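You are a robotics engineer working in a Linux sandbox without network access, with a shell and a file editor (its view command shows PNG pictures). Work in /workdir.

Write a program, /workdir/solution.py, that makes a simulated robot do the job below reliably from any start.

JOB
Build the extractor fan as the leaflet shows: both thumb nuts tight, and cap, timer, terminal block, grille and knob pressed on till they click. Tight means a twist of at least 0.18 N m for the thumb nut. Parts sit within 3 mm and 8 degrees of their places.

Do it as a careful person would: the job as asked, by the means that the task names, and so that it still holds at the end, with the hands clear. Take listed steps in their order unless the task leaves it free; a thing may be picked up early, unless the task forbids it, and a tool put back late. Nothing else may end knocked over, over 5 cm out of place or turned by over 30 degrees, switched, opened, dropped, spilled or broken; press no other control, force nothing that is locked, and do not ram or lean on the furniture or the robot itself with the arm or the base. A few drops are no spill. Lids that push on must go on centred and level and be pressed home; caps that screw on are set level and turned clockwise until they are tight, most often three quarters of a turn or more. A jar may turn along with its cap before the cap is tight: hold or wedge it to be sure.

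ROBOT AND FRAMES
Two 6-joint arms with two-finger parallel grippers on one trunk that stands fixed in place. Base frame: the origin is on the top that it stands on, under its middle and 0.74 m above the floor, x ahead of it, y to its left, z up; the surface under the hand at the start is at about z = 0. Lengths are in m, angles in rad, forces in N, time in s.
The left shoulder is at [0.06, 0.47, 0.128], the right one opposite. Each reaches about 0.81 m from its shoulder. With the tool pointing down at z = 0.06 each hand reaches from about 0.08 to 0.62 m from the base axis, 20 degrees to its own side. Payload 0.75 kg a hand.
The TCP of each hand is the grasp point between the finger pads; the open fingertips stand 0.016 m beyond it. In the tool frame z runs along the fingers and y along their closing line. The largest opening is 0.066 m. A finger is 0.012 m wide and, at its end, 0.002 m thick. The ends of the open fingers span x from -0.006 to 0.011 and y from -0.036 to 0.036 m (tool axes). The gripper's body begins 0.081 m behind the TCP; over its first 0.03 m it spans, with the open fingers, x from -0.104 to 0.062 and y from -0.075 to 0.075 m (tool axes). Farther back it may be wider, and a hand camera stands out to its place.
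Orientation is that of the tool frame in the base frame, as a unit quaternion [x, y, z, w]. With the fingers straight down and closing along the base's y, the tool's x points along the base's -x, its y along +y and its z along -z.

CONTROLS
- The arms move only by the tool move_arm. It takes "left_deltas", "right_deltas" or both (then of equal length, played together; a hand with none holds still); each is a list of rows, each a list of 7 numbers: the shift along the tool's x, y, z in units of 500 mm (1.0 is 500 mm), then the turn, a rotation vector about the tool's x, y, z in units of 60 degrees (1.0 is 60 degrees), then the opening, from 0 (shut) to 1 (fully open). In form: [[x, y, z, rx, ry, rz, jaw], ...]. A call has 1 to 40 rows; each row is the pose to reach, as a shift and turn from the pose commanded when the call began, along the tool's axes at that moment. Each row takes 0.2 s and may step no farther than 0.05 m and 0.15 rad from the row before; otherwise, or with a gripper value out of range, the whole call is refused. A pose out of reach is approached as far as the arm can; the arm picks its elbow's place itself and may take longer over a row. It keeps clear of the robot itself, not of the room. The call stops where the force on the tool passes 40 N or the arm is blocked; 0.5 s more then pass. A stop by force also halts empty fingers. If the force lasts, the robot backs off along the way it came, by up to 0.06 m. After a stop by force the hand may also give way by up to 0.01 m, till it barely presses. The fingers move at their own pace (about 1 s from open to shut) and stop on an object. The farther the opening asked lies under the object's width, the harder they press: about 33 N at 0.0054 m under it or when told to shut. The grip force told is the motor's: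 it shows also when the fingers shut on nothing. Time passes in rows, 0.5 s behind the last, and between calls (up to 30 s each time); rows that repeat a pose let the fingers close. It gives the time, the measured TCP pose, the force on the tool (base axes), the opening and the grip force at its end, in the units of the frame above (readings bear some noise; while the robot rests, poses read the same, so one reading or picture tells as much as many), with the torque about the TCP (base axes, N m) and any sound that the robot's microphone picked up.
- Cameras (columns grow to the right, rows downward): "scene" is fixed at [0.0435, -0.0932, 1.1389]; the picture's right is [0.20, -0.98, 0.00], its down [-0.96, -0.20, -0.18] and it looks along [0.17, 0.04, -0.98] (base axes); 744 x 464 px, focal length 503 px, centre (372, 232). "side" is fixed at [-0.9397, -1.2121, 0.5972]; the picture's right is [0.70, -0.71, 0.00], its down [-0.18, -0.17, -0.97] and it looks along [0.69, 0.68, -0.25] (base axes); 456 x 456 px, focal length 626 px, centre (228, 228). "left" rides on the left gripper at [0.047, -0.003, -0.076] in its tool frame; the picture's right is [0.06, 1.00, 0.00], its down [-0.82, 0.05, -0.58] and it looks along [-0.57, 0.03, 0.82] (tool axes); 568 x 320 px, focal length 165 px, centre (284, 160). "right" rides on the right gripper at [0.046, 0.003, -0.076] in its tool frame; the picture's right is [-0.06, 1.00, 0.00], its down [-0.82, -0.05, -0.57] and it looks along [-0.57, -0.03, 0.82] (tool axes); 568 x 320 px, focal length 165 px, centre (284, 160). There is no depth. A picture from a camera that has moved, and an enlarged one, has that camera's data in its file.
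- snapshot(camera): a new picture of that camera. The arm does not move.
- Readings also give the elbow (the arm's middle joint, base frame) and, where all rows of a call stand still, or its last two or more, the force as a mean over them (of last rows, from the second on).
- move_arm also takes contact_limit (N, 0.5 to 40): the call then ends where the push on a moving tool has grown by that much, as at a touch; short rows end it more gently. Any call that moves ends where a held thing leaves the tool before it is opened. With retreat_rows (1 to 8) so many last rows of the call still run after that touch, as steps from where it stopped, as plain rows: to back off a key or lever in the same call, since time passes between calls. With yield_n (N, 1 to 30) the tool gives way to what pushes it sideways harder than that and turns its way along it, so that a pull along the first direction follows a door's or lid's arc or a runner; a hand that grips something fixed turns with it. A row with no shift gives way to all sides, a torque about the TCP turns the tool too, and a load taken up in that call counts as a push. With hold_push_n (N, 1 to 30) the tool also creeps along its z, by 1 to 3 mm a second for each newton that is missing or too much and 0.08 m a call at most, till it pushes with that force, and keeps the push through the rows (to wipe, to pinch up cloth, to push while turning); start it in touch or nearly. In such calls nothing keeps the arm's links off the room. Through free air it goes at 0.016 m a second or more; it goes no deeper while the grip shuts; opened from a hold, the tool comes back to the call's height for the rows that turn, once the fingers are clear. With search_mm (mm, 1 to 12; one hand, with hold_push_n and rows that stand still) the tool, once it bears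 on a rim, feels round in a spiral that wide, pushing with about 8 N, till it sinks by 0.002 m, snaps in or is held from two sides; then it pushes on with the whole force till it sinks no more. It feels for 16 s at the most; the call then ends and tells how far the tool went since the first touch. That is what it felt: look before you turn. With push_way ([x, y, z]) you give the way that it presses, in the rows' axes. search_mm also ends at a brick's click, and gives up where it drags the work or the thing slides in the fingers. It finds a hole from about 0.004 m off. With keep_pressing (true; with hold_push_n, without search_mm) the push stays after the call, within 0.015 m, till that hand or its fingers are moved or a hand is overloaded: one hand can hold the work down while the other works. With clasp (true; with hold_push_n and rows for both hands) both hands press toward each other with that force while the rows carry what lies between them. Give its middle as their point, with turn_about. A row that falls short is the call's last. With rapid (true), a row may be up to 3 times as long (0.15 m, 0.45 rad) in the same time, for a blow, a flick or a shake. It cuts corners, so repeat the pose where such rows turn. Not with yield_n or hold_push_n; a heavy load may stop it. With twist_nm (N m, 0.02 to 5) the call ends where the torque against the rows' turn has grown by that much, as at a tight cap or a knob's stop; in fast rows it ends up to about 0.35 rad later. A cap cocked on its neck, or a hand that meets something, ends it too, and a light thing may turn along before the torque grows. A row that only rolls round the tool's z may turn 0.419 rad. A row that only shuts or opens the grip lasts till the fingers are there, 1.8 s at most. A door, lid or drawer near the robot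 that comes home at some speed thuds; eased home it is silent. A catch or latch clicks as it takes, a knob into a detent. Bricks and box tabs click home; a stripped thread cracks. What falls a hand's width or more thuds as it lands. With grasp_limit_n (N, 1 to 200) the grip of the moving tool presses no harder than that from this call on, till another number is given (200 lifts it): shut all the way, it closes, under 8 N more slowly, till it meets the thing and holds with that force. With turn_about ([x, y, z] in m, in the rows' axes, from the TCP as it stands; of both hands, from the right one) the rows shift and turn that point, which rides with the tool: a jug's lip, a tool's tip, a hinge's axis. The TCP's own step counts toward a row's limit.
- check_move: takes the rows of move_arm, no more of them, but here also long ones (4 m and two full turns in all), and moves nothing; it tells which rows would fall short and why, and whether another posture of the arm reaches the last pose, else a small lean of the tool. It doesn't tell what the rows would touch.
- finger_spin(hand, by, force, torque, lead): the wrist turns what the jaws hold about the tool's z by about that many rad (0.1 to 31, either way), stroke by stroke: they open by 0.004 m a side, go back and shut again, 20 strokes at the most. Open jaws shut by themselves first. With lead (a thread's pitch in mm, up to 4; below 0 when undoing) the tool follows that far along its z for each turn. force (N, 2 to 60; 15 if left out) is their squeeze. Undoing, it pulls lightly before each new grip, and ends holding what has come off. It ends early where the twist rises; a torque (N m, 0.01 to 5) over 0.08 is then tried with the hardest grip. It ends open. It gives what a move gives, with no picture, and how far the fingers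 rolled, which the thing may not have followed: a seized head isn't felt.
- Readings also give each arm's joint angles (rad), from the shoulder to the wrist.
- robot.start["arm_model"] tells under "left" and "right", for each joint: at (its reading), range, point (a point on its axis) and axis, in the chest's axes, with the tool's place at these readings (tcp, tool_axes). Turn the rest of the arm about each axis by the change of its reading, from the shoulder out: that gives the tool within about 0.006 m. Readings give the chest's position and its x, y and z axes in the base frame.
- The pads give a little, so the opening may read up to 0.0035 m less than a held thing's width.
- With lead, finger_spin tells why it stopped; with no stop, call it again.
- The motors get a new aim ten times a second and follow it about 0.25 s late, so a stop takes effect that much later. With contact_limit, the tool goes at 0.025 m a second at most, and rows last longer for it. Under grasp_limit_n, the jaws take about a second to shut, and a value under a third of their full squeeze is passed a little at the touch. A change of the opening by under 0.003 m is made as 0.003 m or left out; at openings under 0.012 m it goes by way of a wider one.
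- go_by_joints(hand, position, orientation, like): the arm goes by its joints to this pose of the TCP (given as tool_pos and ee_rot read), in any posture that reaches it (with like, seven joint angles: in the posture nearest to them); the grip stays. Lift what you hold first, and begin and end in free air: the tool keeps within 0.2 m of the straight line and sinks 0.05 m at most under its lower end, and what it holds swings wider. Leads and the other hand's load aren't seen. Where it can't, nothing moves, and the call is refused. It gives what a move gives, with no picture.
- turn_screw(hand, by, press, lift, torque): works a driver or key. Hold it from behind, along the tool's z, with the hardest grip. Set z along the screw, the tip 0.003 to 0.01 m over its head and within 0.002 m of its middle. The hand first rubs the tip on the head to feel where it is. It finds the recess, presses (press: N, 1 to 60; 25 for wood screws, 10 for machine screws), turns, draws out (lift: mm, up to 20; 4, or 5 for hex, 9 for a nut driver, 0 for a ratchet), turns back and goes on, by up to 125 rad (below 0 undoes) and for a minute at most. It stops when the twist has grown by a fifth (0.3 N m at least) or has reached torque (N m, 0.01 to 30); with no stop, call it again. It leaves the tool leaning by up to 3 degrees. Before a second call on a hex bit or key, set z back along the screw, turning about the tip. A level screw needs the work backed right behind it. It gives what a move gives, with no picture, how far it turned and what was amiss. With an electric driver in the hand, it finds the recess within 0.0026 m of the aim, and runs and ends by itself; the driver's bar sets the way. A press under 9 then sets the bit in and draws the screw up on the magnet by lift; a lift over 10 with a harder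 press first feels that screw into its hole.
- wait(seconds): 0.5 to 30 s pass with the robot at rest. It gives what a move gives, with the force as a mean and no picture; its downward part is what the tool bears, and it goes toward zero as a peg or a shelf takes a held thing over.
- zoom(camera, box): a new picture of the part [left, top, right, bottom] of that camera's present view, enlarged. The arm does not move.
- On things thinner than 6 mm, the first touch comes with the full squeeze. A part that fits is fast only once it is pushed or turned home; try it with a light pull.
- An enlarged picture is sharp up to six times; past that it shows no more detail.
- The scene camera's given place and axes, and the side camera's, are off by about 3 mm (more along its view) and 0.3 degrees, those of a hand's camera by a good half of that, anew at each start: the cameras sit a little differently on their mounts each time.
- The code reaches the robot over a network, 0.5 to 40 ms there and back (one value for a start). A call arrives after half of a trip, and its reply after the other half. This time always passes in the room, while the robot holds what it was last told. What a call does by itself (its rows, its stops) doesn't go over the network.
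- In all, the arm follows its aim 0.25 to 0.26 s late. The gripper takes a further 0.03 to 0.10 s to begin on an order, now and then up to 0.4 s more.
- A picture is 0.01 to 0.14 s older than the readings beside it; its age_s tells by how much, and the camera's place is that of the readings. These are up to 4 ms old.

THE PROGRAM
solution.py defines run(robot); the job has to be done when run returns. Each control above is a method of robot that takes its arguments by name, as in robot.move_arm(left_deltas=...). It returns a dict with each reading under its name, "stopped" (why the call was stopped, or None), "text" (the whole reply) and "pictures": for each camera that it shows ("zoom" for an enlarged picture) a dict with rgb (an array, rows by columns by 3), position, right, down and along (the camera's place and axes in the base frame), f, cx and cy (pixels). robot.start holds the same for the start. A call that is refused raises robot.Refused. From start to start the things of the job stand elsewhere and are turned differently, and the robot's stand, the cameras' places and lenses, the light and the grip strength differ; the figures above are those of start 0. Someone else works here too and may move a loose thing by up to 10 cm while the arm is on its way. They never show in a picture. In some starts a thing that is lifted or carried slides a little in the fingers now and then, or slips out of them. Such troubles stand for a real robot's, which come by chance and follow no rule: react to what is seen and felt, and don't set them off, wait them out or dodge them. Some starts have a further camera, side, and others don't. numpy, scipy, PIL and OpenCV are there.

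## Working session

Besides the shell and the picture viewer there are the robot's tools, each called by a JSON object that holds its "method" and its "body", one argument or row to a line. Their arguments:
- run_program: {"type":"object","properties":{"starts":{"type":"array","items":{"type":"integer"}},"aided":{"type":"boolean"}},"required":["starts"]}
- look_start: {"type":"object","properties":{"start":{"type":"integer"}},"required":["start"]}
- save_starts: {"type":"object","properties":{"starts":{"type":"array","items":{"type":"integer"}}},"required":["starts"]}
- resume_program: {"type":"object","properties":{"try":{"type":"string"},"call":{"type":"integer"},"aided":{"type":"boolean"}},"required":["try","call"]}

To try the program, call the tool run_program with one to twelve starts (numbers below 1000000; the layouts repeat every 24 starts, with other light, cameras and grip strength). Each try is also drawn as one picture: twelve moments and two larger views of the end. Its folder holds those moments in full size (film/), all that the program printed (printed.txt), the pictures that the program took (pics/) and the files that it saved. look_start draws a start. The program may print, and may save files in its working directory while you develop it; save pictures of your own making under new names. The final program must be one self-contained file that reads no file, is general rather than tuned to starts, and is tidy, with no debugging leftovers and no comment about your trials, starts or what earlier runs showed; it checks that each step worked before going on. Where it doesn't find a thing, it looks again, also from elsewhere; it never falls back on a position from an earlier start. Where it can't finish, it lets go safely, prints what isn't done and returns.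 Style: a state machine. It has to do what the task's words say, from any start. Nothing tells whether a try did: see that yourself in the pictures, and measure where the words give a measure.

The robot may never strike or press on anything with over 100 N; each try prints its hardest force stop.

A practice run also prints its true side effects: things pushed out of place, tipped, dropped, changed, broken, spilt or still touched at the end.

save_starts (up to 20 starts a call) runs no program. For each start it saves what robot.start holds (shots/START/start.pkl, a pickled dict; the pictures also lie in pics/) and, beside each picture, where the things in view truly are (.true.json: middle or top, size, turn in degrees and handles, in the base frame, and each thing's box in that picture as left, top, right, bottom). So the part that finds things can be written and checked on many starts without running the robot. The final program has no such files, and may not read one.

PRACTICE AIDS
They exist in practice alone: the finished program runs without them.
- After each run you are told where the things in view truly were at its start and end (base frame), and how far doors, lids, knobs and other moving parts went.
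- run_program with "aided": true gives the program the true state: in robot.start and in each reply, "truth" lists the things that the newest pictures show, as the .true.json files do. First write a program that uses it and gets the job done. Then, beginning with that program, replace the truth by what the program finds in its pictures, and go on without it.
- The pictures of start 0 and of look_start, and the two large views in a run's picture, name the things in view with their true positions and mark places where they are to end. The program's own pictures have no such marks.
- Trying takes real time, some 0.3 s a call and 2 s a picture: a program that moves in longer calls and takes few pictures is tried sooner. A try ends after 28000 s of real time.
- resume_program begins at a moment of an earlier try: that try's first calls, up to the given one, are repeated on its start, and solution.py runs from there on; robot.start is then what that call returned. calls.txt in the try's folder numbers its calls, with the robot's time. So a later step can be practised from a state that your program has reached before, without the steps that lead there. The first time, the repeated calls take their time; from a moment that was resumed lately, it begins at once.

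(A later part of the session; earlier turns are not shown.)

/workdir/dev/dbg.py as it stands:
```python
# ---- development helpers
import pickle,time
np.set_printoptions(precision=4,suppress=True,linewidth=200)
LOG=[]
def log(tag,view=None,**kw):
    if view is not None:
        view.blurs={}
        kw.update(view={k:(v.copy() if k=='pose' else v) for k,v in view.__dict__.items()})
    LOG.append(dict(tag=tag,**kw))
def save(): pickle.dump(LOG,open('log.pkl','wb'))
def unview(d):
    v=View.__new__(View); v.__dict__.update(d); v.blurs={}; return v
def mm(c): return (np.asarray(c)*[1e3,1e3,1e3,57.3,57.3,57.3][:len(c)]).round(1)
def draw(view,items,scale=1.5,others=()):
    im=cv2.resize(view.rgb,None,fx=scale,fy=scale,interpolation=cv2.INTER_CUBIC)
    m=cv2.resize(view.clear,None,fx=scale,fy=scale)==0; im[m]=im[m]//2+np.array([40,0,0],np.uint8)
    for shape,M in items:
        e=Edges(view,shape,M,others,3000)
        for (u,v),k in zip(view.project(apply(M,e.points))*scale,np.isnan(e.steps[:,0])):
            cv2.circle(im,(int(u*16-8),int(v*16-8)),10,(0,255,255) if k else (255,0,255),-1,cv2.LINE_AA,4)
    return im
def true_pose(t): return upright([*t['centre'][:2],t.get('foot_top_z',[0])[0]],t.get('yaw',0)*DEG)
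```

View /workdir/pics/show.png

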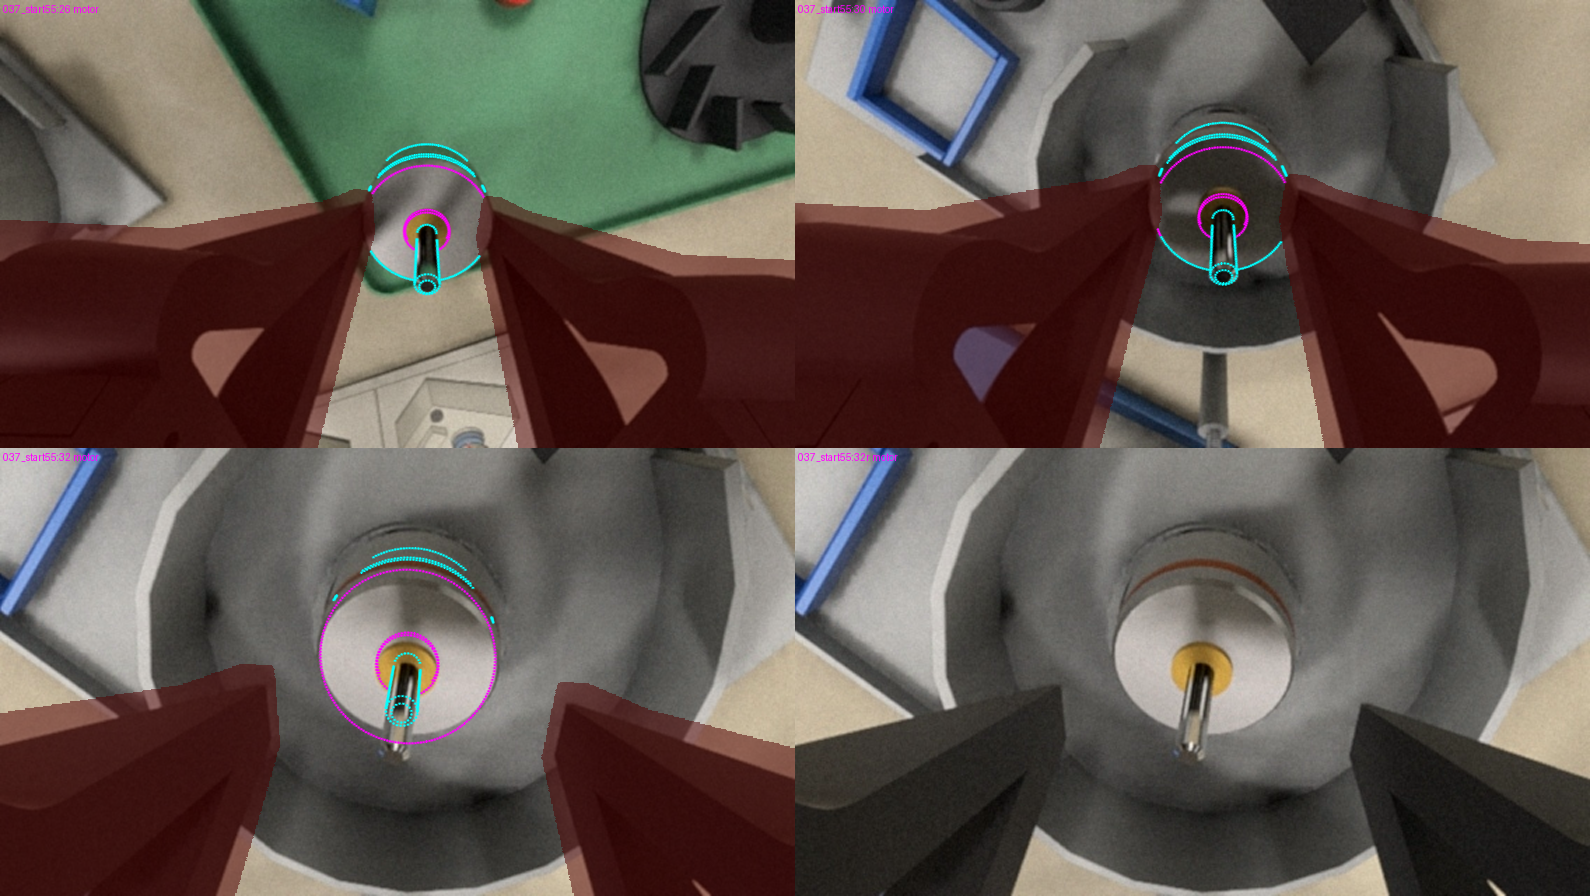

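```bash
cd /workdir; wc -l src/*.py; cat mk.sh; cat src/g_job.py
```

```text
   83 src/a_math.py
  343 src/b_vision.py
   98 src/c_shapes.py
  344 src/d_arm.py
  228 src/e_parts.py
  374 src/f_bench.py
  457 src/g_job.py
 1927 total
#!/bin/bash
# mk.sh [run call]: a traced program, optionally resuming at a state of an earlier run
cd /workdir; cat src/[a-z]_*.py dev/dbg.py > dev/core.py; cat dev/core.py dev/trace.py > solution.py
if [ -n "$1" ]; then python - "$@" <<'P'
import sys,pickle,glob,zlib,base64
d=sorted(glob.glob(f'runs/{sys.argv[1]}*'))[0]; S,st=pickle.load(open(d+'/states.pkl','rb'))
c=[s for s in S if s[0]==int(sys.argv[2]) and (len(sys.argv)<4 or s[1]==sys.argv[3])][0]
open('solution.py','a').write('import zlib,base64\nRESUME=zlib.decompress(base64.b64decode(%r))\n'%base64.b64encode(zlib.compress(pickle.dumps((*c,st)))))
print(d,c[:2])
P
fi
[ -f dev/extra.py ] && cat dev/extra.py >> solution.py
python -c "import solution"


# ---------------------------------------------------------------- the job

PARKED = {'left': tool_pose([.36, .52, .2]), 'right': tool_pose([.36, -.47, .2])}
# Where the hands' cameras look for a part that the scene camera does not show.
LOOKOUTS = {'left': ((.3, .3), (.15, .25), (.35, .45), (.22, .08)), 'right': ((.28, -.15), (.12, -.15), (.25, 0))}
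# Where a part is tried against its seat, in mm from where the seat is seen.
PROBES = ((0, 0), (0, 0), (0, .8), (0, 0), (.8, 0), (-.8, 0), (0, -.8), (0, 0))
TIGHT = .26                 # N m: the twist that a nut is given, well over the least that will do
SOFT_SQUEEZE = 9            # N
PATIENCE = 70               # states spent on one part before the job is given up


class Job(Bench):
    """The state machine: each state is a method that returns the next state."""

    def __init__(self, robot):
        super().__init__(robot)
        self.todo, self.calibrated = list(self.parts), []
        self.arm = self.eye = self.left                     # the arm at work, and the one whose camera guides it
        self.grip = self.opening = self.spot = None         # how the part is taken, and where it is set down
        self.taken_from = self.held_at = self.held_width = None
        self.steps = self.presses = self.strokes = 0        # what has been spent on the present part

    @property
    def part(self):
        return self.todo[0]

    def other(self, arm):
        return self.right if arm is self.left else self.left

    def run(self, state):
        while state:
            self.steps += 1
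            try:
                state = state() if self.steps <= PATIENCE else self.give_up()
            except (Trouble, self.robot.Refused) as trouble:
                print(f'{self.part.name if self.todo else "parking"}: {trouble}')
                state = self.recover if self.todo else self.finish

    # -- handling

    def load_of(self, arm):
        return self.part.corners(pose=self.part.local) if self.todo and self.part.host is arm else NO_LOAD

    def fly(self, arm, pose):
        """Go up, across and down."""
        load = self.load_of(arm)
        aloft = arm.drawn_in(self.cruising(arm.pose, load), .01)
        aloft = arm.pose if aloft is None else aloft
        if arm.astray:
            arm.travel(aloft, pace=.015)
            arm.regain_aim()
        way = [aloft, self.cruising(pose, load), pose]
        arm.travel(*[b for a, b in zip([arm.pose] + way, way) if np.abs(a - b).max() > .002] or [pose])

    def park(self, *arms):
        for arm in arms:
            if np.abs(arm.pose - PARKED[arm.side]).max() > .05:
                self.fly(arm, PARKED[arm.side])

    def engage(self, arm):
        """Put this arm to work, and the other out of its way."""
        self.arm = self.eye = arm
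        self.park(self.other(arm))
        return arm

    def take_up(self, arm, part, tool, opening):
        """Come down over a part, look once more, grip it and lift it a little."""
        grip, above = inv(part.pose) @ tool, max(.04, part.size[2] - part.pinch[2] + .01)
        arm.jaw = opening
        self.fly(arm, raised(tool, above))
        self.measure(arm, part, ON_TABLE)
        if norm((part.pose @ grip - tool)[:3, 3]) > .004:
            arm.travel(raised(part.pose @ grip, above))
        arm.settle(part.pose @ grip, MM)
        arm.grip(0, SOFT_SQUEEZE if part.soft else 200)
        width = part.width_along(grip[:3, 1])
        if not max(width - (.02 if part.soft else .005), .001) < arm.opening < width + .0035:
            raise Trouble('the fingers did not close on it')
        self.taken_from, self.held_at, self.held_width = part.pose, apply(grip, PADS), arm.opening
        part.put(part.pose, arm)
        arm.travel(raised(arm.pose, .028), pace=.01)
        self.check_load(arm, part)

    def check_load(self, arm, part):
        self.measure_load(arm, part)
        if norm(apply(part.local, self.held_at) - PADS) > .008:
            raise Trouble('it has slid in the fingers')

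    def carry_over(self, arm, part, pose):
        """Bring the held part high over this pose, and see how it has come through."""
        self.fly(arm, self.cruising(pose @ inv(part.local), self.load_of(arm)))
        self.check_load(arm, part)

    def released(self, arm, part):
        """The opening that lets a part go."""
        return FULL_OPENING if part.soft else min(arm.opening + .01, FULL_OPENING)

    def let_go(self, arm, part):
        arm.relax()
        arm.grip(self.released(arm, part))
        arm.travel(raised(arm.pose, .045), pace=.01)

    def set_down(self, arm, part, pose):
        """From above, lower the held part to this pose: by sight if it shows in the fingers, else by touch."""
        arm.travel(raised(pose @ inv(part.local), .028))
        try:
            self.measure_load(arm, part)
        except Trouble:
            arm.lower_to_touch(.028)
        else:
            arm.settle(raised(pose @ inv(part.local), .002), .002)
            arm.push(max(part.pose[2, 3] - pose[2, 3], 0), 1.5)
        part.put(frame(pose[:3, :3], [*part.pose[:2, 3], pose[2, 3]]))
        self.let_go(arm, part)

    def put_back(self):
        """Return what is still held to where it was taken from, and open the hands."""
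        arm, part = self.arm, self.part
        if part.host is arm:
            arm.take(self.robot.wait(seconds=1.))
            if arm.opening > max(.7 * self.held_width, .001):
                self.park(self.other(arm))
                self.fly(arm, raised(self.taken_from @ inv(part.local), .028))
                self.set_down(arm, part, self.taken_from)
            else:
                part.lose()
        for arm in self.arms:
            if arm.jaw == 0:
                arm.relax()
                arm.grip(self.released(arm, part))

    # -- the states: getting ready

    def survey(self):
        """With the arms out of the way, see where everything is."""
        self.park(*self.arms)
        self.take_stock(self.scene_view())
        if self.plate.known and self.left not in self.calibrated:
            return self.learn_left
        if self.part is not self.plate and self.right not in self.calibrated:
            return self.learn_right
        if not self.part.known:
            return self.sweep
        return self.place_plate if self.part is self.plate else self.inspect

    def sweep(self):
        """Look for the part with the hands' cameras."""
        for arm in sorted(self.arms, key=lambda arm: len(arm.shunned)):
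            self.engage(arm).jaw = FULL_OPENING
            for x, y in LOOKOUTS[arm.side]:
                cost, pose = self.viewpoint(arm, np.array([x, y, 0]), .17, leans=(0,))
                if cost < np.inf:
                    self.fly(arm, pose)
                    if self.find(arm.look(), self.part):
                        return self.survey if self.part is self.plate else self.inspect
        self.part.ruled_out = []
        raise Trouble('it is not in sight')

    def learn_left(self):
        seen_at = self.plate.pose
        self.calibrate(self.engage(self.left), (.015, .015, 1e-5, 1e-5, 1e-5, .02))
        self.park(self.left)
        self.correct_scene(seen_at)
        self.calibrated.append(self.left)
        return self.survey

    def learn_right(self):
        self.calibrate(self.engage(self.right), [1e-5] * 6)
        self.calibrated.append(self.right)
        return self.survey

    def place_plate(self):
        """Bring the back plate to where both arms reach all of it."""
        arm, plate, goal = self.engage(self.left), self.plate, self.building_site()
        grips = [hand_at(plate.pinch, yaw * DEG) for yaw in (86, 266)]
        grip = min(grips, key=lambda g: max(abs(arm.joints_for(pose @ g)[5]) for pose in (plate.pose, goal)))
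        self.take_up(arm, plate, plate.pose @ grip, .018)
        grip, start = inv(plate.local), upright(self.taken_from[:3, 3], yaw_of(plate.pose))
        over = upright(goal[:3, 3], yaw_of(start))
        swing = (arm.joints_for(goal @ grip) - arm.joints_for(over @ grip))[5]
        swing += wrapped(yaw_of(goal) - yaw_of(over) - swing)
        way = [*np.linspace(start, over, 6), *(over @ upright((0, 0, 0), a) for a in np.linspace(0, swing, 19)[1:])]
        swept = np.vstack([apply(pose, plate.footprint(.003)) for pose in way])
        height = next((h for h in (.028, .05, .07) if self.crowding(swept + (h - .01) * UP, plate) < np.inf), .11)
        arm.travel(*[raised(pose, height) @ grip for pose in (start, over)], pace=.02)
        arm.travel(*[raised(pose, height) @ grip for pose in way[11::6]])
        self.set_down(arm, plate, goal)
        self.measure(arm, plate, ON_TABLE)
        return self.done

    # -- the states: fetching a part

    def inspect(self):
        """Take a close look at the part; where it could lie in two ways, look from a second side."""
        part, distance = self.part, .06 + self.part.size[0] / 2
        cost, pose, arm = easiest_first([(cost + 10 * (arm.sign * part.middle[1] > .1), pose, arm) for arm in self.arms
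                                         for cost, pose in [self.viewpoint(arm, part.middle, distance)]])[0]
        if cost == np.inf:
            raise Trouble('it is out of reach')
        self.engage(arm).jaw = FULL_OPENING
        self.fly(arm, pose)
        if part.fast or self.strokes:
            return self.check
        part.put(part.pose)
        views = [arm.look(part.corners(.025))]
        fits, guesses = self.identify(views, part)
        if len(fits) > 1 and fits[1][0] > fits[0][0] - .15:
            yaws = bearing(pose[:3, 1]) + np.array([-30, 0, 30, 150, 180, 210]) * DEG
            self.fly(arm, self.viewpoint(arm, part.middle, distance, yaws, (25, 45))[1])
            fits, _ = self.identify(views + [arm.look(part.corners(.025))], part, guesses)
        if not fits or fits[0][0] < SEEN:
            part.ruled_out.append(part.pose[:3, 3])
            part.lose()
            raise Trouble('it is not where it was seen')
        part.put(fits[0][1])
        if part.on_seat():
            return self.check
        return self.find_top if part.sides == 2 else self.plan

    def find_top(self):
        """Tell a block's top from its foot; if it lies, by the end that is the easier to see."""
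        arm, part = self.arm, self.part
        flip = frame(np.diag([1, -1, -1]), part.size * UP)
        if not stands(part):
            ends, before_top = [], np.outer(part.size[2] + np.arange(.003, .02, .003), UP)
            for pose in (part.pose, part.pose @ flip):
                cost, tool = self.viewpoint(arm, part.middle, .07, [bearing(-pose[:3, 2])], (20, 35))
                ends.append((cost + min(self.crowding(apply(pose, before_top), part), 10), tool, pose))
            _, tool, pose = easiest_first(ends)[0]
            part.put(pose)
            self.fly(arm, tool)
        if not self.top_is_marked(arm, part):
            part.put(part.pose @ flip)
        return self.plan

    def plan(self):
        """Choose the arm and the grip: straight to the seat if that can be, else by way of a free spot."""
        part = self.part
        way = stands(part) and self.way_to_seat(part, self.arms)
        if way:
            self.arm, self.grip, self.opening, self.spot = *way, None
            return self.pick
        as_it_is = [np.eye(3) if stands(part) else part.pose[:3, :3]]
        tipping = [] if stands(part) else [(tipped_faces(part), TIPPING_LEANS)]
        choices = tipping + [(as_it_is, (0,)), (as_it_is, (25, -25, 40))]
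        for (faces, leans), arm in itertools.product(choices, self.arms):
            attitudes = [turn_z(yaw * DEG) @ face for yaw in range(0, 360, 30) for face in faces]
            way = self.way_to_spot(arm, part, attitudes, leans)
            if way:
                self.arm, self.grip, self.opening, self.spot = way
                return self.pick
        raise Trouble('there is no way to take it')

    def pick(self):
        self.take_up(self.engage(self.arm), self.part, self.part.pose @ self.grip, self.opening)
        return self.mount if self.spot is None else self.relay

    def relay(self):
        """Set the part down where it can be taken better."""
        self.carry_over(self.arm, self.part, self.spot)
        self.set_down(self.arm, self.part, self.spot)
        return self.inspect

    # -- the states: fitting a part

    def choose_seat(self):
        grip = raised(inv(self.part.local), .003)
        cost, seat = self.easiest_seat(self.arm, self.part, grip, self.released(self.arm, self.part), .02)
        if cost == np.inf:
            raise Trouble('it sits badly in the fingers')
        return seat

    def mount(self):
        """Bring the part over its seat and feel it in. The hood hides its seat from the hand that holds it."""
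        arm, part = self.arm, self.part
        eye = self.eye = self.other(arm) if part is self.hood else arm
        if eye is not arm:
            eye.jaw = FULL_OPENING
            self.fly(eye, hand_at(self.plate.middle, eye.sign * np.pi / 2, 45 * DEG) @ frame(None, (-.03, 0, -.17)))
            self.measure(eye, self.plate, ON_TABLE)
        self.carry_over(arm, part, part.on.pose @ self.choose_seat())
        self.measure(eye, self.plate, ON_TABLE)
        seat, arm.sounds = self.choose_seat(), ''
        for probe in PROBES:
            arm.travel(raised(part.on.pose @ seat @ inv(part.local), part.entry + .016), pace=.015)
            if eye is arm:
                self.measure(arm, self.plate, ON_TABLE)
                self.check_load(arm, part)
            else:
                self.measure(eye, part, ASKEW)
            if self.feel_in(arm, part, part.on.pose @ seat, probe):
                break
        else:
            raise Trouble('it does not go in')
        try:
            arm.push_to_click(24 * part.clicks)
        finally:
            part.put(part.on.pose @ seat if part.soft else part.pose, part.on)
            part.fast = part.clicks and 'snap' in arm.sounds
        self.let_go(arm, part)
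        return self.check

    def feel_in(self, arm, part, goal, probe):
        """Lower the held part gently toward its seat at goal; tells whether it has gone in."""
        tool = moved(goal, np.r_[probe, 0, 0, 0, 0] * MM) @ inv(part.local)
        arm.settle(raised(tool, part.entry + .0025))
        arm.push(max((arm.pose - tool)[2, 3] - part.entry + .0035, 0), 2)
        height = (part.pose - goal)[2, 3]
        if height > part.entry - .0022:
            return False
        if part.soft:
            arm.rise_to(tool[2, 3] + part.short)
            return True
        arm.push(max(height - part.short, 0), 2)
        *aside, height = (part.pose - goal)[:3, 3]
        return part.clicks or norm(aside) < .004 and height < part.short + .6 * part.entry

    def check(self):
        """See how the part sits, and what it still needs."""
        part = self.part
        if part is self.hood:
            part.put(part.pose)
        else:
            self.measure(self.eye, self.plate, ON_TABLE)
        self.measure(self.eye, part, ASKEW)
        part.put(part.pose, part.on)
        home = part.on_seat() and abs((part.local[:3, 3] - part.seat)[2]) < .0025
        if not (home and part.fast):
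            if part in self.nuts and (self.strokes or part.on_seat()):
                return self.steady
            if part.clicks and part.on_seat() and self.presses < 2:
                return self.press
        if home or part.fast:
            part.put(part.on.pose @ upright([*part.local[:2, 3], part.seat[2]], yaw_of(part.local)), part.on)
            return self.done
        part.put(part.pose)
        self.presses = 0
        return self.plan

    def press(self):
        """Press the part home with the shut fingertips."""
        part = self.part
        poses = [tool_pose(apply(part.pose, part.size * UP), yaw * DEG, lean * DEG) @ frame(None, -TIP)
                 for yaw in range(0, 360, 30) for lean in (0, 15)]
        _, pose, arm = easiest_first([(self.cost(arm, raised(pose, .004), 0.), pose, arm)
                                      for pose in poses for arm in self.arms])[0]
        self.engage(arm)
        self.presses += 1
        arm.jaw, arm.sounds = 0, ''
        self.fly(arm, raised(pose, .02))
        arm.settle(raised(pose, .003), MM)
        arm.push(.003 + max((part.local[:3, 3] - part.seat)[2], 0), 2)
        part.fast |= arm.push_to_click(28)
        arm.relax()
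        arm.jaw = min(part.width + .01, FULL_OPENING)
        arm.travel(raised(arm.pose, .045), pace=.01)
        return self.check

    def steady(self):
        """With the other hand, hold the fan down, so that it cannot turn along with the nut."""
        arm = next((arm for arm in (self.arm, *self.arms) if self.screwing_poses(arm)), None)
        pose = arm and self.steadying_pose(self.other(arm))
        if pose is None:
            raise Trouble('the hands cannot both reach the fan')
        if arm is not self.arm:
            self.engage(arm)
        helper = self.other(arm)
        arm.jaw, helper.jaw = self.part.width + .01, 0
        self.fly(arm, raised(self.screwing_poses(arm)[0], .045))
        self.fly(helper, raised(pose, .02))
        helper.settle(raised(pose, .003), .003)
        helper.push(.005, 6)
        return self.tighten

    def steadying_pose(self, helper):
        """Where shut fingers can bear on the hood, clear of the hand that rolls round over the nut; or None."""
        stud, ways = self.part.middle, []
        top = list(itertools.product(np.linspace(-.085, .085, 8), np.linspace(-.065, .065, 6), [.066]))
        for spot, yaw, lean in itertools.product(apply(self.hood.pose, top), range(0, 360, 15), (20, 35, 50)):
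            pose = tool_pose(spot, yaw * DEG, lean * DEG) @ frame(None, -TIP)
            if norm(spot - stud) > .1 and helper.reaches(pose):
                x, y, z = (apply(pose, hand_points(0.)) - stud).T
                gap = (np.hypot(x, y) - np.interp(z, (.04, .06, .085), (.055, .09, .125))).min()
                if gap > .012:
                    ways.append((self.cost(helper, raised(pose, .008), 0.) - 40 * min(gap, .04), pose))
        return next((pose for cost, pose in easiest_first(ways) if cost < np.inf), None)

    def screwing_poses(self, arm):
        """The poses of the hand over the nut, first the one from which it can roll farthest clockwise."""
        point = apply(self.part.pose, self.part.pinch) + PADS[2] * UP
        poses = [tool_pose(point, yaw * DEG) for yaw in range(0, 360, 10)]
        return sorted((pose for pose in poses if arm.reaches(pose, .1) and arm.reaches(raised(pose, .045))),
                      key=lambda pose: arm.sign * arm.joints_for(pose)[5])

    def tighten(self):
        """Screw the nut down, stroke by stroke, until it takes the twist that is asked for."""
        arm, nut, idle, torques = self.arm, self.part, [], [0., 0.]
        axes = self.screwing_poses(arm)[0][:3, :3]
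        for _ in range(14):
            arm.travel(frame(axes, apply(nut.pose, nut.pinch) + .045 * UP))
            self.measure(arm, self.plate, ON_TABLE)
            self.measure(arm, nut, ON_TABLE)
            if not arm.settle(frame(axes, apply(nut.pose, nut.pinch) + PADS[2] * UP)):
                continue
            arm.grip(0)
            if abs(arm.opening - nut.width) > .004:
                raise Trouble('the fingers did not close on it')
            self.strokes += 1
            loose = (nut.local[:3, 3] - nut.seat)[2] > .0022
            while arm.sign * arm.joints[5] < 2.7 and np.mean(torques[-2:]) < TIGHT:
                step = 1.9 if loose else np.clip(3.5 * (TIGHT - max(torques[-2:])), .12, 1)
                torque = arm.twist(min(step, 2.8 - arm.sign * arm.joints[5]))
                idle += [torque] * int(loose)
                torques.append(torque - np.median(idle or [.07]))
            nut.fast = bool(np.mean(torques[-2:]) >= TIGHT)
            self.let_go(arm, nut)
            if nut.fast:
                return self.check
        raise Trouble('it does not get tight')

    # -- the states: going on, and ending

    def done(self):
        part = self.todo.pop(0)
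        print(f'{part.name}: in place')
        if part in self.nuts:
            self.merge_into_hood(part)
        self.steps = self.presses = self.strokes = 0
        for arm in self.arms:
            arm.shunned, arm.barred = [], []
        return self.survey if self.todo else self.finish

    def recover(self):
        """After a setback, begin that step anew, in another posture if there is a choice."""
        for arm in self.arms:
            if arm.astray or arm in (self.arm, self.eye):
                arm.shunned.append(arm.bound_for)
        self.part.upset = True
        self.put_back()
        return self.survey

    def give_up(self):
        for step in (self.put_back, self.finish) if self.todo else ():
            with contextlib.suppress(Trouble, self.robot.Refused):
                step()
        print('Not done:', ', '.join(part.name for part in self.todo) or 'parking the arms')

    def finish(self):
        self.park(*self.arms)


def run(robot):
    job = Job(robot)
    job.run(job.survey)
```

```bash
cd /workdir; cat src/e_parts.py; cat src/c_shapes.py
```

```text
# ---------------------------------------------------------------- what is known of the things

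QUARTER_X, QUARTER_Y = turn([np.pi / 2, 0, 0]), turn([0, np.pi / 2, 0])


class Part:
    """A thing, and where it is: on the table, in a hand or on another part (sizes are given in mm).

    pinch, width: the point at which it is gripped, and how wide it is there.
    on, seat: the part that takes it, and its place on that part.
    entry: how far above its seat it meets its socket or shaft.
    short: how far above its seat the fingers let it go.
    sides: in how many turns about its height it looks alike (0: it is round).
    marks: where a block's top bears a screw or a dot, along its long side."""

    def __init__(self, name, shape, colour, size, pinch, width=None, on=None, seat=(0, 0, 0), entry=0, short=0,
                 sides=0, marks=(), clicks=False, soft=False):
        self.name, self.shape, self.colour, self.size = name, shape, colour, np.array(size) * MM
        self.pinch, self.width = np.array(pinch) * MM, (width or size[0]) * MM
        self.on, self.seat, self.entry, self.short = on, np.array(seat) * MM, entry * MM, short * MM
        self.sides, self.marks, self.clicks, self.soft = sides, np.array(marks) * MM, clicks, soft
        self.host, self.local = None, None
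        self.fast = False       # it has clicked home, or is screwed tight
        self.upset = False      # something has gone wrong with it, so it may have fallen over
        self.ruled_out = []     # places where it seemed to be, but was not

    @property
    def pose(self):
        return self.local if self.host is None else self.host.pose @ self.local

    @property
    def known(self):
        return self.local is not None and getattr(self.host, 'known', True)

    def put(self, pose, host=None):
        self.host, self.local = host, pose if host is None else inv(host.pose) @ pose

    def lose(self):
        self.host = self.local = None
        self.upset = True

    @property
    def middle(self):
        return apply(self.pose, self.size * UP / 2)

    def corners(self, margin=0., pose=None):
        signs = np.array(list(itertools.product((-1, 1), repeat=3)))
        return apply(self.pose if pose is None else pose, signs * (self.size / 2 + margin) + self.size * UP / 2)

    def footprint(self, margin):
        """Points all over the ground that it covers, in its own frame."""
        x, y = (np.linspace(-half, half, int(half / .005)) for half in self.size[:2] / 2 + margin)
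        return np.array(list(itertools.product(x, y, [0.])))

    def width_along(self, way):
        """How wide it is between fingers that close this way, given in its own frame."""
        return self.size[np.abs(way).argmax()] if self.sides == 2 else self.width

    def on_seat(self):
        """Whether it has entered its socket or shaft, if not all the way."""
        local = inv(self.on.pose) @ self.pose
        *aside, height = local[:3, 3] - self.seat
        turned = abs(wrapped(yaw_of(local) * self.sides)) / max(self.sides, 1)
        return norm(aside) < .0025 and max(tilt_of(local), turned) < 7 * DEG and height < self.entry

    def distances(self, points, limit):
        """How far these points are from the part, up to limit."""
        local = apply(inv(self.pose), points)
        near = (np.abs(local - self.size * UP / 2) < self.size / 2 + limit).all(1)
        distances = np.full(len(points), limit)
        if near.any():
            distances[near] = np.minimum(self.shape.distance(local[near]), limit)
        return distances

    def resting(self, spot, axes):
        """The pose in which it rests on this spot, turned as these axes tell."""
        middle = spot + np.abs(axes[2]) @ self.size / 2 * UP
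        return frame(axes, middle - axes[:, 2] * self.size[2] / 2)

    def attitudes(self):
        """The turns in which to look for it, in a list for each face that it may rest on."""
        if not self.sides:
            lying = [turn_z(yaw * DEG) @ QUARTER_X for yaw in range(0, 360, 20)]
            return [[np.eye(3)], lying] if self.upset and self.size[0] < .05 else [[np.eye(3)]]
        leans = [np.eye(3), QUARTER_X, QUARTER_Y] if self.sides == 2 else [np.eye(3)]
        step = 15 if self.sides == 2 else 5
        return [[turn_z(yaw * DEG) @ lean for yaw in range(0, 360 // self.sides, step)] for lean in leans]


def fan_parts():
    """The fan's parts, in the leaflet's order."""
    plate = Part('back plate', plate_shape(), (144, 140, 128), (200, 160, 80), (28.3, -1, 26), 3, sides=1)
    motor = Part('motor', motor_shape(), (210, 202, 180), (42, 42, 51), (0, 0, 16),
                 on=plate, seat=(*AXIS, 6), entry=7.1)
    impeller = Part('impeller', impeller_shape(), (63, 62, 58), (92, 92, 19), (0, 0, 11), 26,
                    on=motor, seat=(0, 0, 24), entry=27)
    cap = Part('cap', cap_shape(), (206, 72, 62), (20, 20, 14), (0, 0, 8.5),
               on=motor, seat=(0, 0, 42.5), entry=8.5, clicks=True)
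    terminal = Part('terminal block', terminal_shape(), (220, 125, 50), (24, 16, 28), (0, 0, 19),
                    on=plate, seat=(66, -33, 6), entry=8.1, sides=2, marks=(-6.8, 0, 6.8), clicks=True)
    capacitor = Part('capacitor', capacitor_shape(), (220, 213, 193), (22, 22, 38), (0, 0, 26),
                     on=plate, seat=(66, -2, 6), entry=10.2)
    timer = Part('timer', timer_shape(), (75, 120, 189), (26, 40, 32), (0, 0, 21),
                 on=plate, seat=(66, 43, 6), entry=8.8, sides=2, marks=(-9, 9), clicks=True)
    hood = Part('hood', hood_shape(), (240, 235, 215), (200, 160, 85), (52, 0, 72.5), 35.5,
                on=plate, seat=(0, 0, 6), entry=15, sides=1)
    nuts = [Part('thumb nut', add_nut(Shape(.5)), (75, 73, 68), (27, 27, 15), (0, 0, 10),
                 on=plate, seat=(*stud, 68), entry=12, short=5.5) for stud in STUDS]
    pad = Part('filter pad', pad_shape(), (80, 107, 151), (58, 58, 18), (0, 0, 13),
               on=hood, seat=(*AXIS, 60), entry=9, short=6, soft=True)
    knob = Part('knob', knob_shape(), (75, 168, 148), (22, 22, 14), (0, 0, 8.5),
                on=hood, seat=(*KNOB_SHAFT, 76), entry=9, clicks=True)
    grille = Part('grille', grille_shape(), (225, 220, 200), (76, 76, 35.5), (0, 0, 29.5), 29,
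                  on=hood, seat=(*AXIS, 62), entry=7, clicks=True)
    return [plate, motor, impeller, cap, terminal, capacitor, timer, hood, *nuts, pad, knob, grille]


def trays():
    return [Part(name, tray_shape(length, colour), colour, (length, 250, 12), (0, 0, 4), sides=sides)
            for name, length, colour, sides in (('green tray', 250, (101, 144, 104), 4),
                                                ('blue tray', 290, (100, 140, 180), 1))]


def surroundings():
    """The robot's own feet and mast, and the far end of the table, where the leaflet leans."""
    shape = Shape().lathe([(48, 0), (48, 40), (32, 40), (32, 600), (0, 600)], DARK, outlined=False)
    for y in (-470, 470):
        shape.lathe([(105, 0), (105, 30), (100, 30), (100, 190), (0, 190)], DARK, 60, y, outlined=False)
    for step in range(6):
        shape.box(720 + 30 * step, 0, 400, 1200, 0, 45 * (step + 1), DARK, edges='')
    part = Part('surroundings', shape, DARK, (2000, 2000, 600), (0, 0, 0))
    part.put(np.eye(4))
    return part


# ---------------------------------------------------------------- finding things

TABLE = (200, 185, 150)
CELL = .002
FIELD = np.stack(np.meshgrid(np.arange(.03, .55, CELL), np.arange(-.42, .62, CELL), 0., indexing='ij'), -1)[:, :, 0]
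# How likely a part is at each place: less so toward the leaflet, whose print looks like parts, and not in the mast.
PLAUSIBLE = np.interp(FIELD[..., 0], (.47, .52), (1, .15)) * (norm(FIELD, axis=2) > .06)


def tone(rgb):
    """Brightness and two colour ratios, all as logarithms."""
    log = np.log(np.asarray(rgb, 'f4') + 15)
    return np.stack([log.mean(-1), log[..., 0] - log[..., 1], log[..., 2] - log[..., 1]], -1)


def likeness(tones, colour):
    wanted = tone(colour)
    spread = .05 + .22 * norm(wanted[1:])
    return np.exp(-.5 * np.square((tones - wanted) / [.45, spread, spread]).sum(-1))


def tint_of(view):
    """What the light and the camera add to each tone, judged by the table's top."""
    tones = tone(view.rgb[::4, ::4]).reshape(-1, 3) - tone(TABLE)
    table = tones[(np.abs(tones) < [.45, .12, .15]).all(1)]
    return np.median(table, 0) if len(table) > 200 else np.zeros(3)


def colour_match(view, part, pose):
    """How like the part's colour the picture is where the part would show."""
    corners = view.project(apply(pose, part.shape.points[::7]))
    inside = corners.mean(0) + np.vstack([share * (corners - corners.mean(0)) for share in (.3, .5, .7)])
    return np.percentile(likeness(tone(view.sample(inside, .7)) - tint_of(view), part.colour), 75)


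def likely_spots(view, part, ground, count):
    """Where on the ground the picture shows a patch of the part's size and colour: (score, spot)."""
    sizes = np.sort(part.size)[1:] if part.sides == 2 else part.size[:2]
    inner = min(sizes) / 2 - .003
    outer = (norm(sizes) if part.sides else sizes[0]) / 2 + .003
    pixels = view.project(ground + (part.pinch[2] + .005) * UP)
    rgb = view.sample(pixels, .7)
    seen = view.shows(pixels.reshape(-1, 2)).reshape(rgb.shape[:2])
    alike = (likeness(tone(rgb) - view.tint, part.colour) * seen).astype('f4')
    disc = cv2.getStructuringElement(cv2.MORPH_ELLIPSE, (2 * int(inner / CELL) + 1,) * 2)
    fill = cv2.filter2D(alike, -1, disc / disc.sum(), borderType=cv2.BORDER_CONSTANT)
    steps = []
    for way in (turn_z(k * np.pi / 6)[:2, 0] / CELL for k in range(12)):
        a, b = (np.roll(rgb, np.round(way * radius).astype(int), (0, 1)) for radius in (inner, outer))
        step = np.abs(a - b).sum(-1) / ((a + b).sum(-1) / 2 + 180)
        steps.append(step / (step + .06))
    score, spots = PLAUSIBLE * fill * np.sort(steps, 0)[:7].mean(0) ** 2, []
    for _ in range(count):
        cell = np.unravel_index(score.argmax(), score.shape)
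        spots.append((score[cell], ground[cell]))
        score[norm(FIELD - FIELD[cell], axis=2) < outer] = 0
    return [(score, spot) for score, spot in spots if score > max(.015, .25 * spots[0][0])]


def recognise(view, part, spot, reach, others=()):
    """Fits of the part within about reach of this spot, one for each face that it may rest on.

    Returns a list of (score, pose), the best first."""
    pixels, fits = reach * view.focal / norm(view.pose[:3, 3] - spot), []
    for turns in part.attitudes():
        guesses = []
        for axes in turns:
            pose = part.resting(spot, axes)
            score, shift = best_shift(view, part.shape, pose, pixels, others)
            height = spot[2] + part.size[2] / 2
            pixel = view.project([*spot[:2], height])
            change = view.at_height(pixel + shift, height) - view.at_height(pixel, height)
            guesses.append((score, frame(axes, pose[:3, 3] + change)))
        tries = [fit([view], part.shape, pose, (.01, .01, .002, .002, .002, .2), (8, 6, 4, 3, 2.5, 2.5), others)
                 for _, pose in best_first(guesses)[:2 if part.sides == 2 else 4]]
        fits.append(best_first([(score, pose) for pose, score, _ in tries])[0])
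    return best_first(fits)


def search(view, part, ground, others=()):
    """The places where the picture may show the part: (score, pose), the best first."""
    count, reach = (2, .06) if part.size[0] > .1 else (5, .008)
    found = []
    for patch, spot in likely_spots(view, part, ground, count):
        score, pose = recognise(view, part, spot, reach, others)[0]
        found.append((score * np.sqrt(patch), pose))
    return best_first(found)


def best_first(results):
    return sorted(results, key=lambda result: -result[0])


# ---------------------------------------------------------------- the parts (sizes in mm)

GREY, FLOOR, DARK = (165, 165, 162), (135, 135, 132), (55, 55, 55)
BLUE, ORANGE, WHITE = (45, 95, 200), (225, 115, 35), (240, 238, 228)
RED, TEAL, BRASS, FOAM, HOLE = (205, 45, 40), (50, 150, 135), (200, 150, 40), (90, 130, 205), (5, 5, 5)
AXIS = (-24, 0)
STUDS = ((82, -62), (-82, 62))
KNOB_SHAFT = (52, 36.2)


def plate_shape():
    shape = Shape(2).box(0, 0, 198.4, 158.6, 4.5, 6, FLOOR)
    shape.box(7, -58, 53.3, 21.4, 6, 6.4, (70, 70, 70), edges='top')
    shape.lathe([(24.75, 6), (24.75, 13.1), (21.4, 13.1), (21.4, 6)], GREY, *AXIS)
    shape.lathe([(14.3, 6), (14.3, 16.2), (11.4, 16.2), (11.4, 6)], DARK, 66, -2)
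    scroll = [turn_z((18 * k - 10) * DEG)[:2, 0] * (52.45 + k) + AXIS for k in range(16)]
    for a, b in zip(scroll, scroll[1:]):
        shape.box(*(a + b) / 2, norm(b - a) + .4, 2.9, 6, 44.5, GREY, np.arctan2(*(b - a)[::-1]), 'ridge')
    for stud in STUDS:
        post = [(5.9, 6), (5.9, 64.1), (2.95, 64.1, ANY), (2.95, 79.2), (2, 80.2), (0, 80.2)]
        shape.lathe(post, GREY, *stud, soft=(2, 3))
    for sign in (1, -1):
        shape.box(0, sign * 73.3, 120, 2.2, 6, 13.3, GREY).box(sign * 93.3, 0, 2.2, 90, 6, 13.3, GREY)
        for y, dx, dy, colour in ((43, 26.7, 40.7, BLUE), (-33, 24.7, 16.7, ORANGE)):
            shape.box(66 + sign * (dx + 3.1) / 2, y, 3.1, dy + 6.2, 6, 14.1, colour)
            shape.box(66, y + sign * (dy + 3.1) / 2, dx + 6.2, 3.1, 6, 14.1, colour)
    return shape


def hood_shape():
    shape = Shape(1.5).box(0, 0, 200, 160, 0, 62, WHITE)
    shape.box(52, 24, 35.5, 84, 62, 76, WHITE, edges='top foot')
    shape.lathe([(33.25, 62), (33.25, 69), (29.6, 69), (29.6, 62)], WHITE, *AXIS)
    shape.lathe([(25.3, 62.05), (0, 62.05)], DARK, *AXIS)
    for yaw in (0, np.pi / 2):
        shape.box(*AXIS, 50.6, 3.8, 59, 62.1, WHITE, yaw, 'ridge')
    for stud in STUDS:
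        shape.lathe([(3.85, 62.05), (0, 62.05)], DARK, *stud)
    return shape.lathe([(2.9, 76), (2.9, 84.3), (2.2, 85), (0, 85)], GREY, *KNOB_SHAFT, soft=(1,))


def motor_shape():
    shape = Shape(.7).lathe([(21, 0), (21, 13.4, (80, 60, 20)), (21, 16)], ANY)
    shape.lathe([(21, 16), (21, 20.9, GREY), (20, 22)], ANY, outlined=False)
    top = [(20, 22), (7, 22, BRASS), (7, 24), (3, 24, ANY), (3, 50), (1.9, 51), (0, 51)]
    return shape.lathe(top, (215, 210, 200))


def impeller_shape():
    return Shape(.7).lathe([(46, 2), (12.9, 2), (12.9, 18.5), (3.1, 18.5, HOLE), (3.1, 0)], DARK, soft=(1,))


def cap_shape():
    profile = [(10, 0), (10, 10.9, RED), (9.2, 12), (7.1, 12.9), (3.8, 13.6), (0, 13.8)]
    return Shape(.5).lathe(profile, (130, 25, 20), soft=(2, 3, 4))


def capacitor_shape():
    sleeve = (190, 190, 175)
    profile = [(11, 0), (11, 28.4, (30, 30, 30)), (11, 30, sleeve), (11, 37.4, WHITE), (0, 37.4)]
    return Shape(.5).lathe(profile, sleeve)


def terminal_shape():
    return Shape(.6).box(0, 0, 23.6, 15.6, .2, 27.8, ORANGE)


def timer_shape():
    return Shape(.7).box(0, 0, 25.6, 39.5, .2, 31.8, BLUE)


def add_nut(shape, x=0., y=0., z=0.):
    profile = [(13.5, 4.5), (13.5, 14.5), (13, 15, (75, 75, 72)), (3.27, 15, HOLE), (3.27, 4.5)]
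    return shape.lathe([(radius, z + height, *colour) for radius, height, *colour in profile], (40, 40, 40), x, y)


def pad_shape():
    return Shape(1).lathe([(28.6, 0), (28.6, 18), (0, 18)], FOAM)


def knob_shape():
    return Shape(.5).lathe([(11, 0), (11, 13), (10, 14), (0, 14)], TEAL)


def grille_shape():
    rings = [(radius, 20.75, (DARK, WHITE)[k % 2]) for k, radius in enumerate((33.65, 29.6, 25.6, 21.7, 17.6))]
    boss = [(14.5, 20.75, WHITE), (14.5, 33.2), (13, 35.5), (0, 35.5)]
    return Shape(.8).lathe([(37.9, 0), (37.9, 20.75)] + rings + boss, WHITE, soft=(7,))


def tray_shape(length, colour):
    shape = Shape(3).box(0, 0, length - 4, 246, 0, 4, colour, edges='')
    for sign in (1, -1):
        shape.box(sign * (length / 2 - 2), 0, 4, 250, 0, 12, colour, edges='ridge')
        shape.box(0, sign * 123, length, 4, 0, 12, colour, edges='ridge')
    return shape
```

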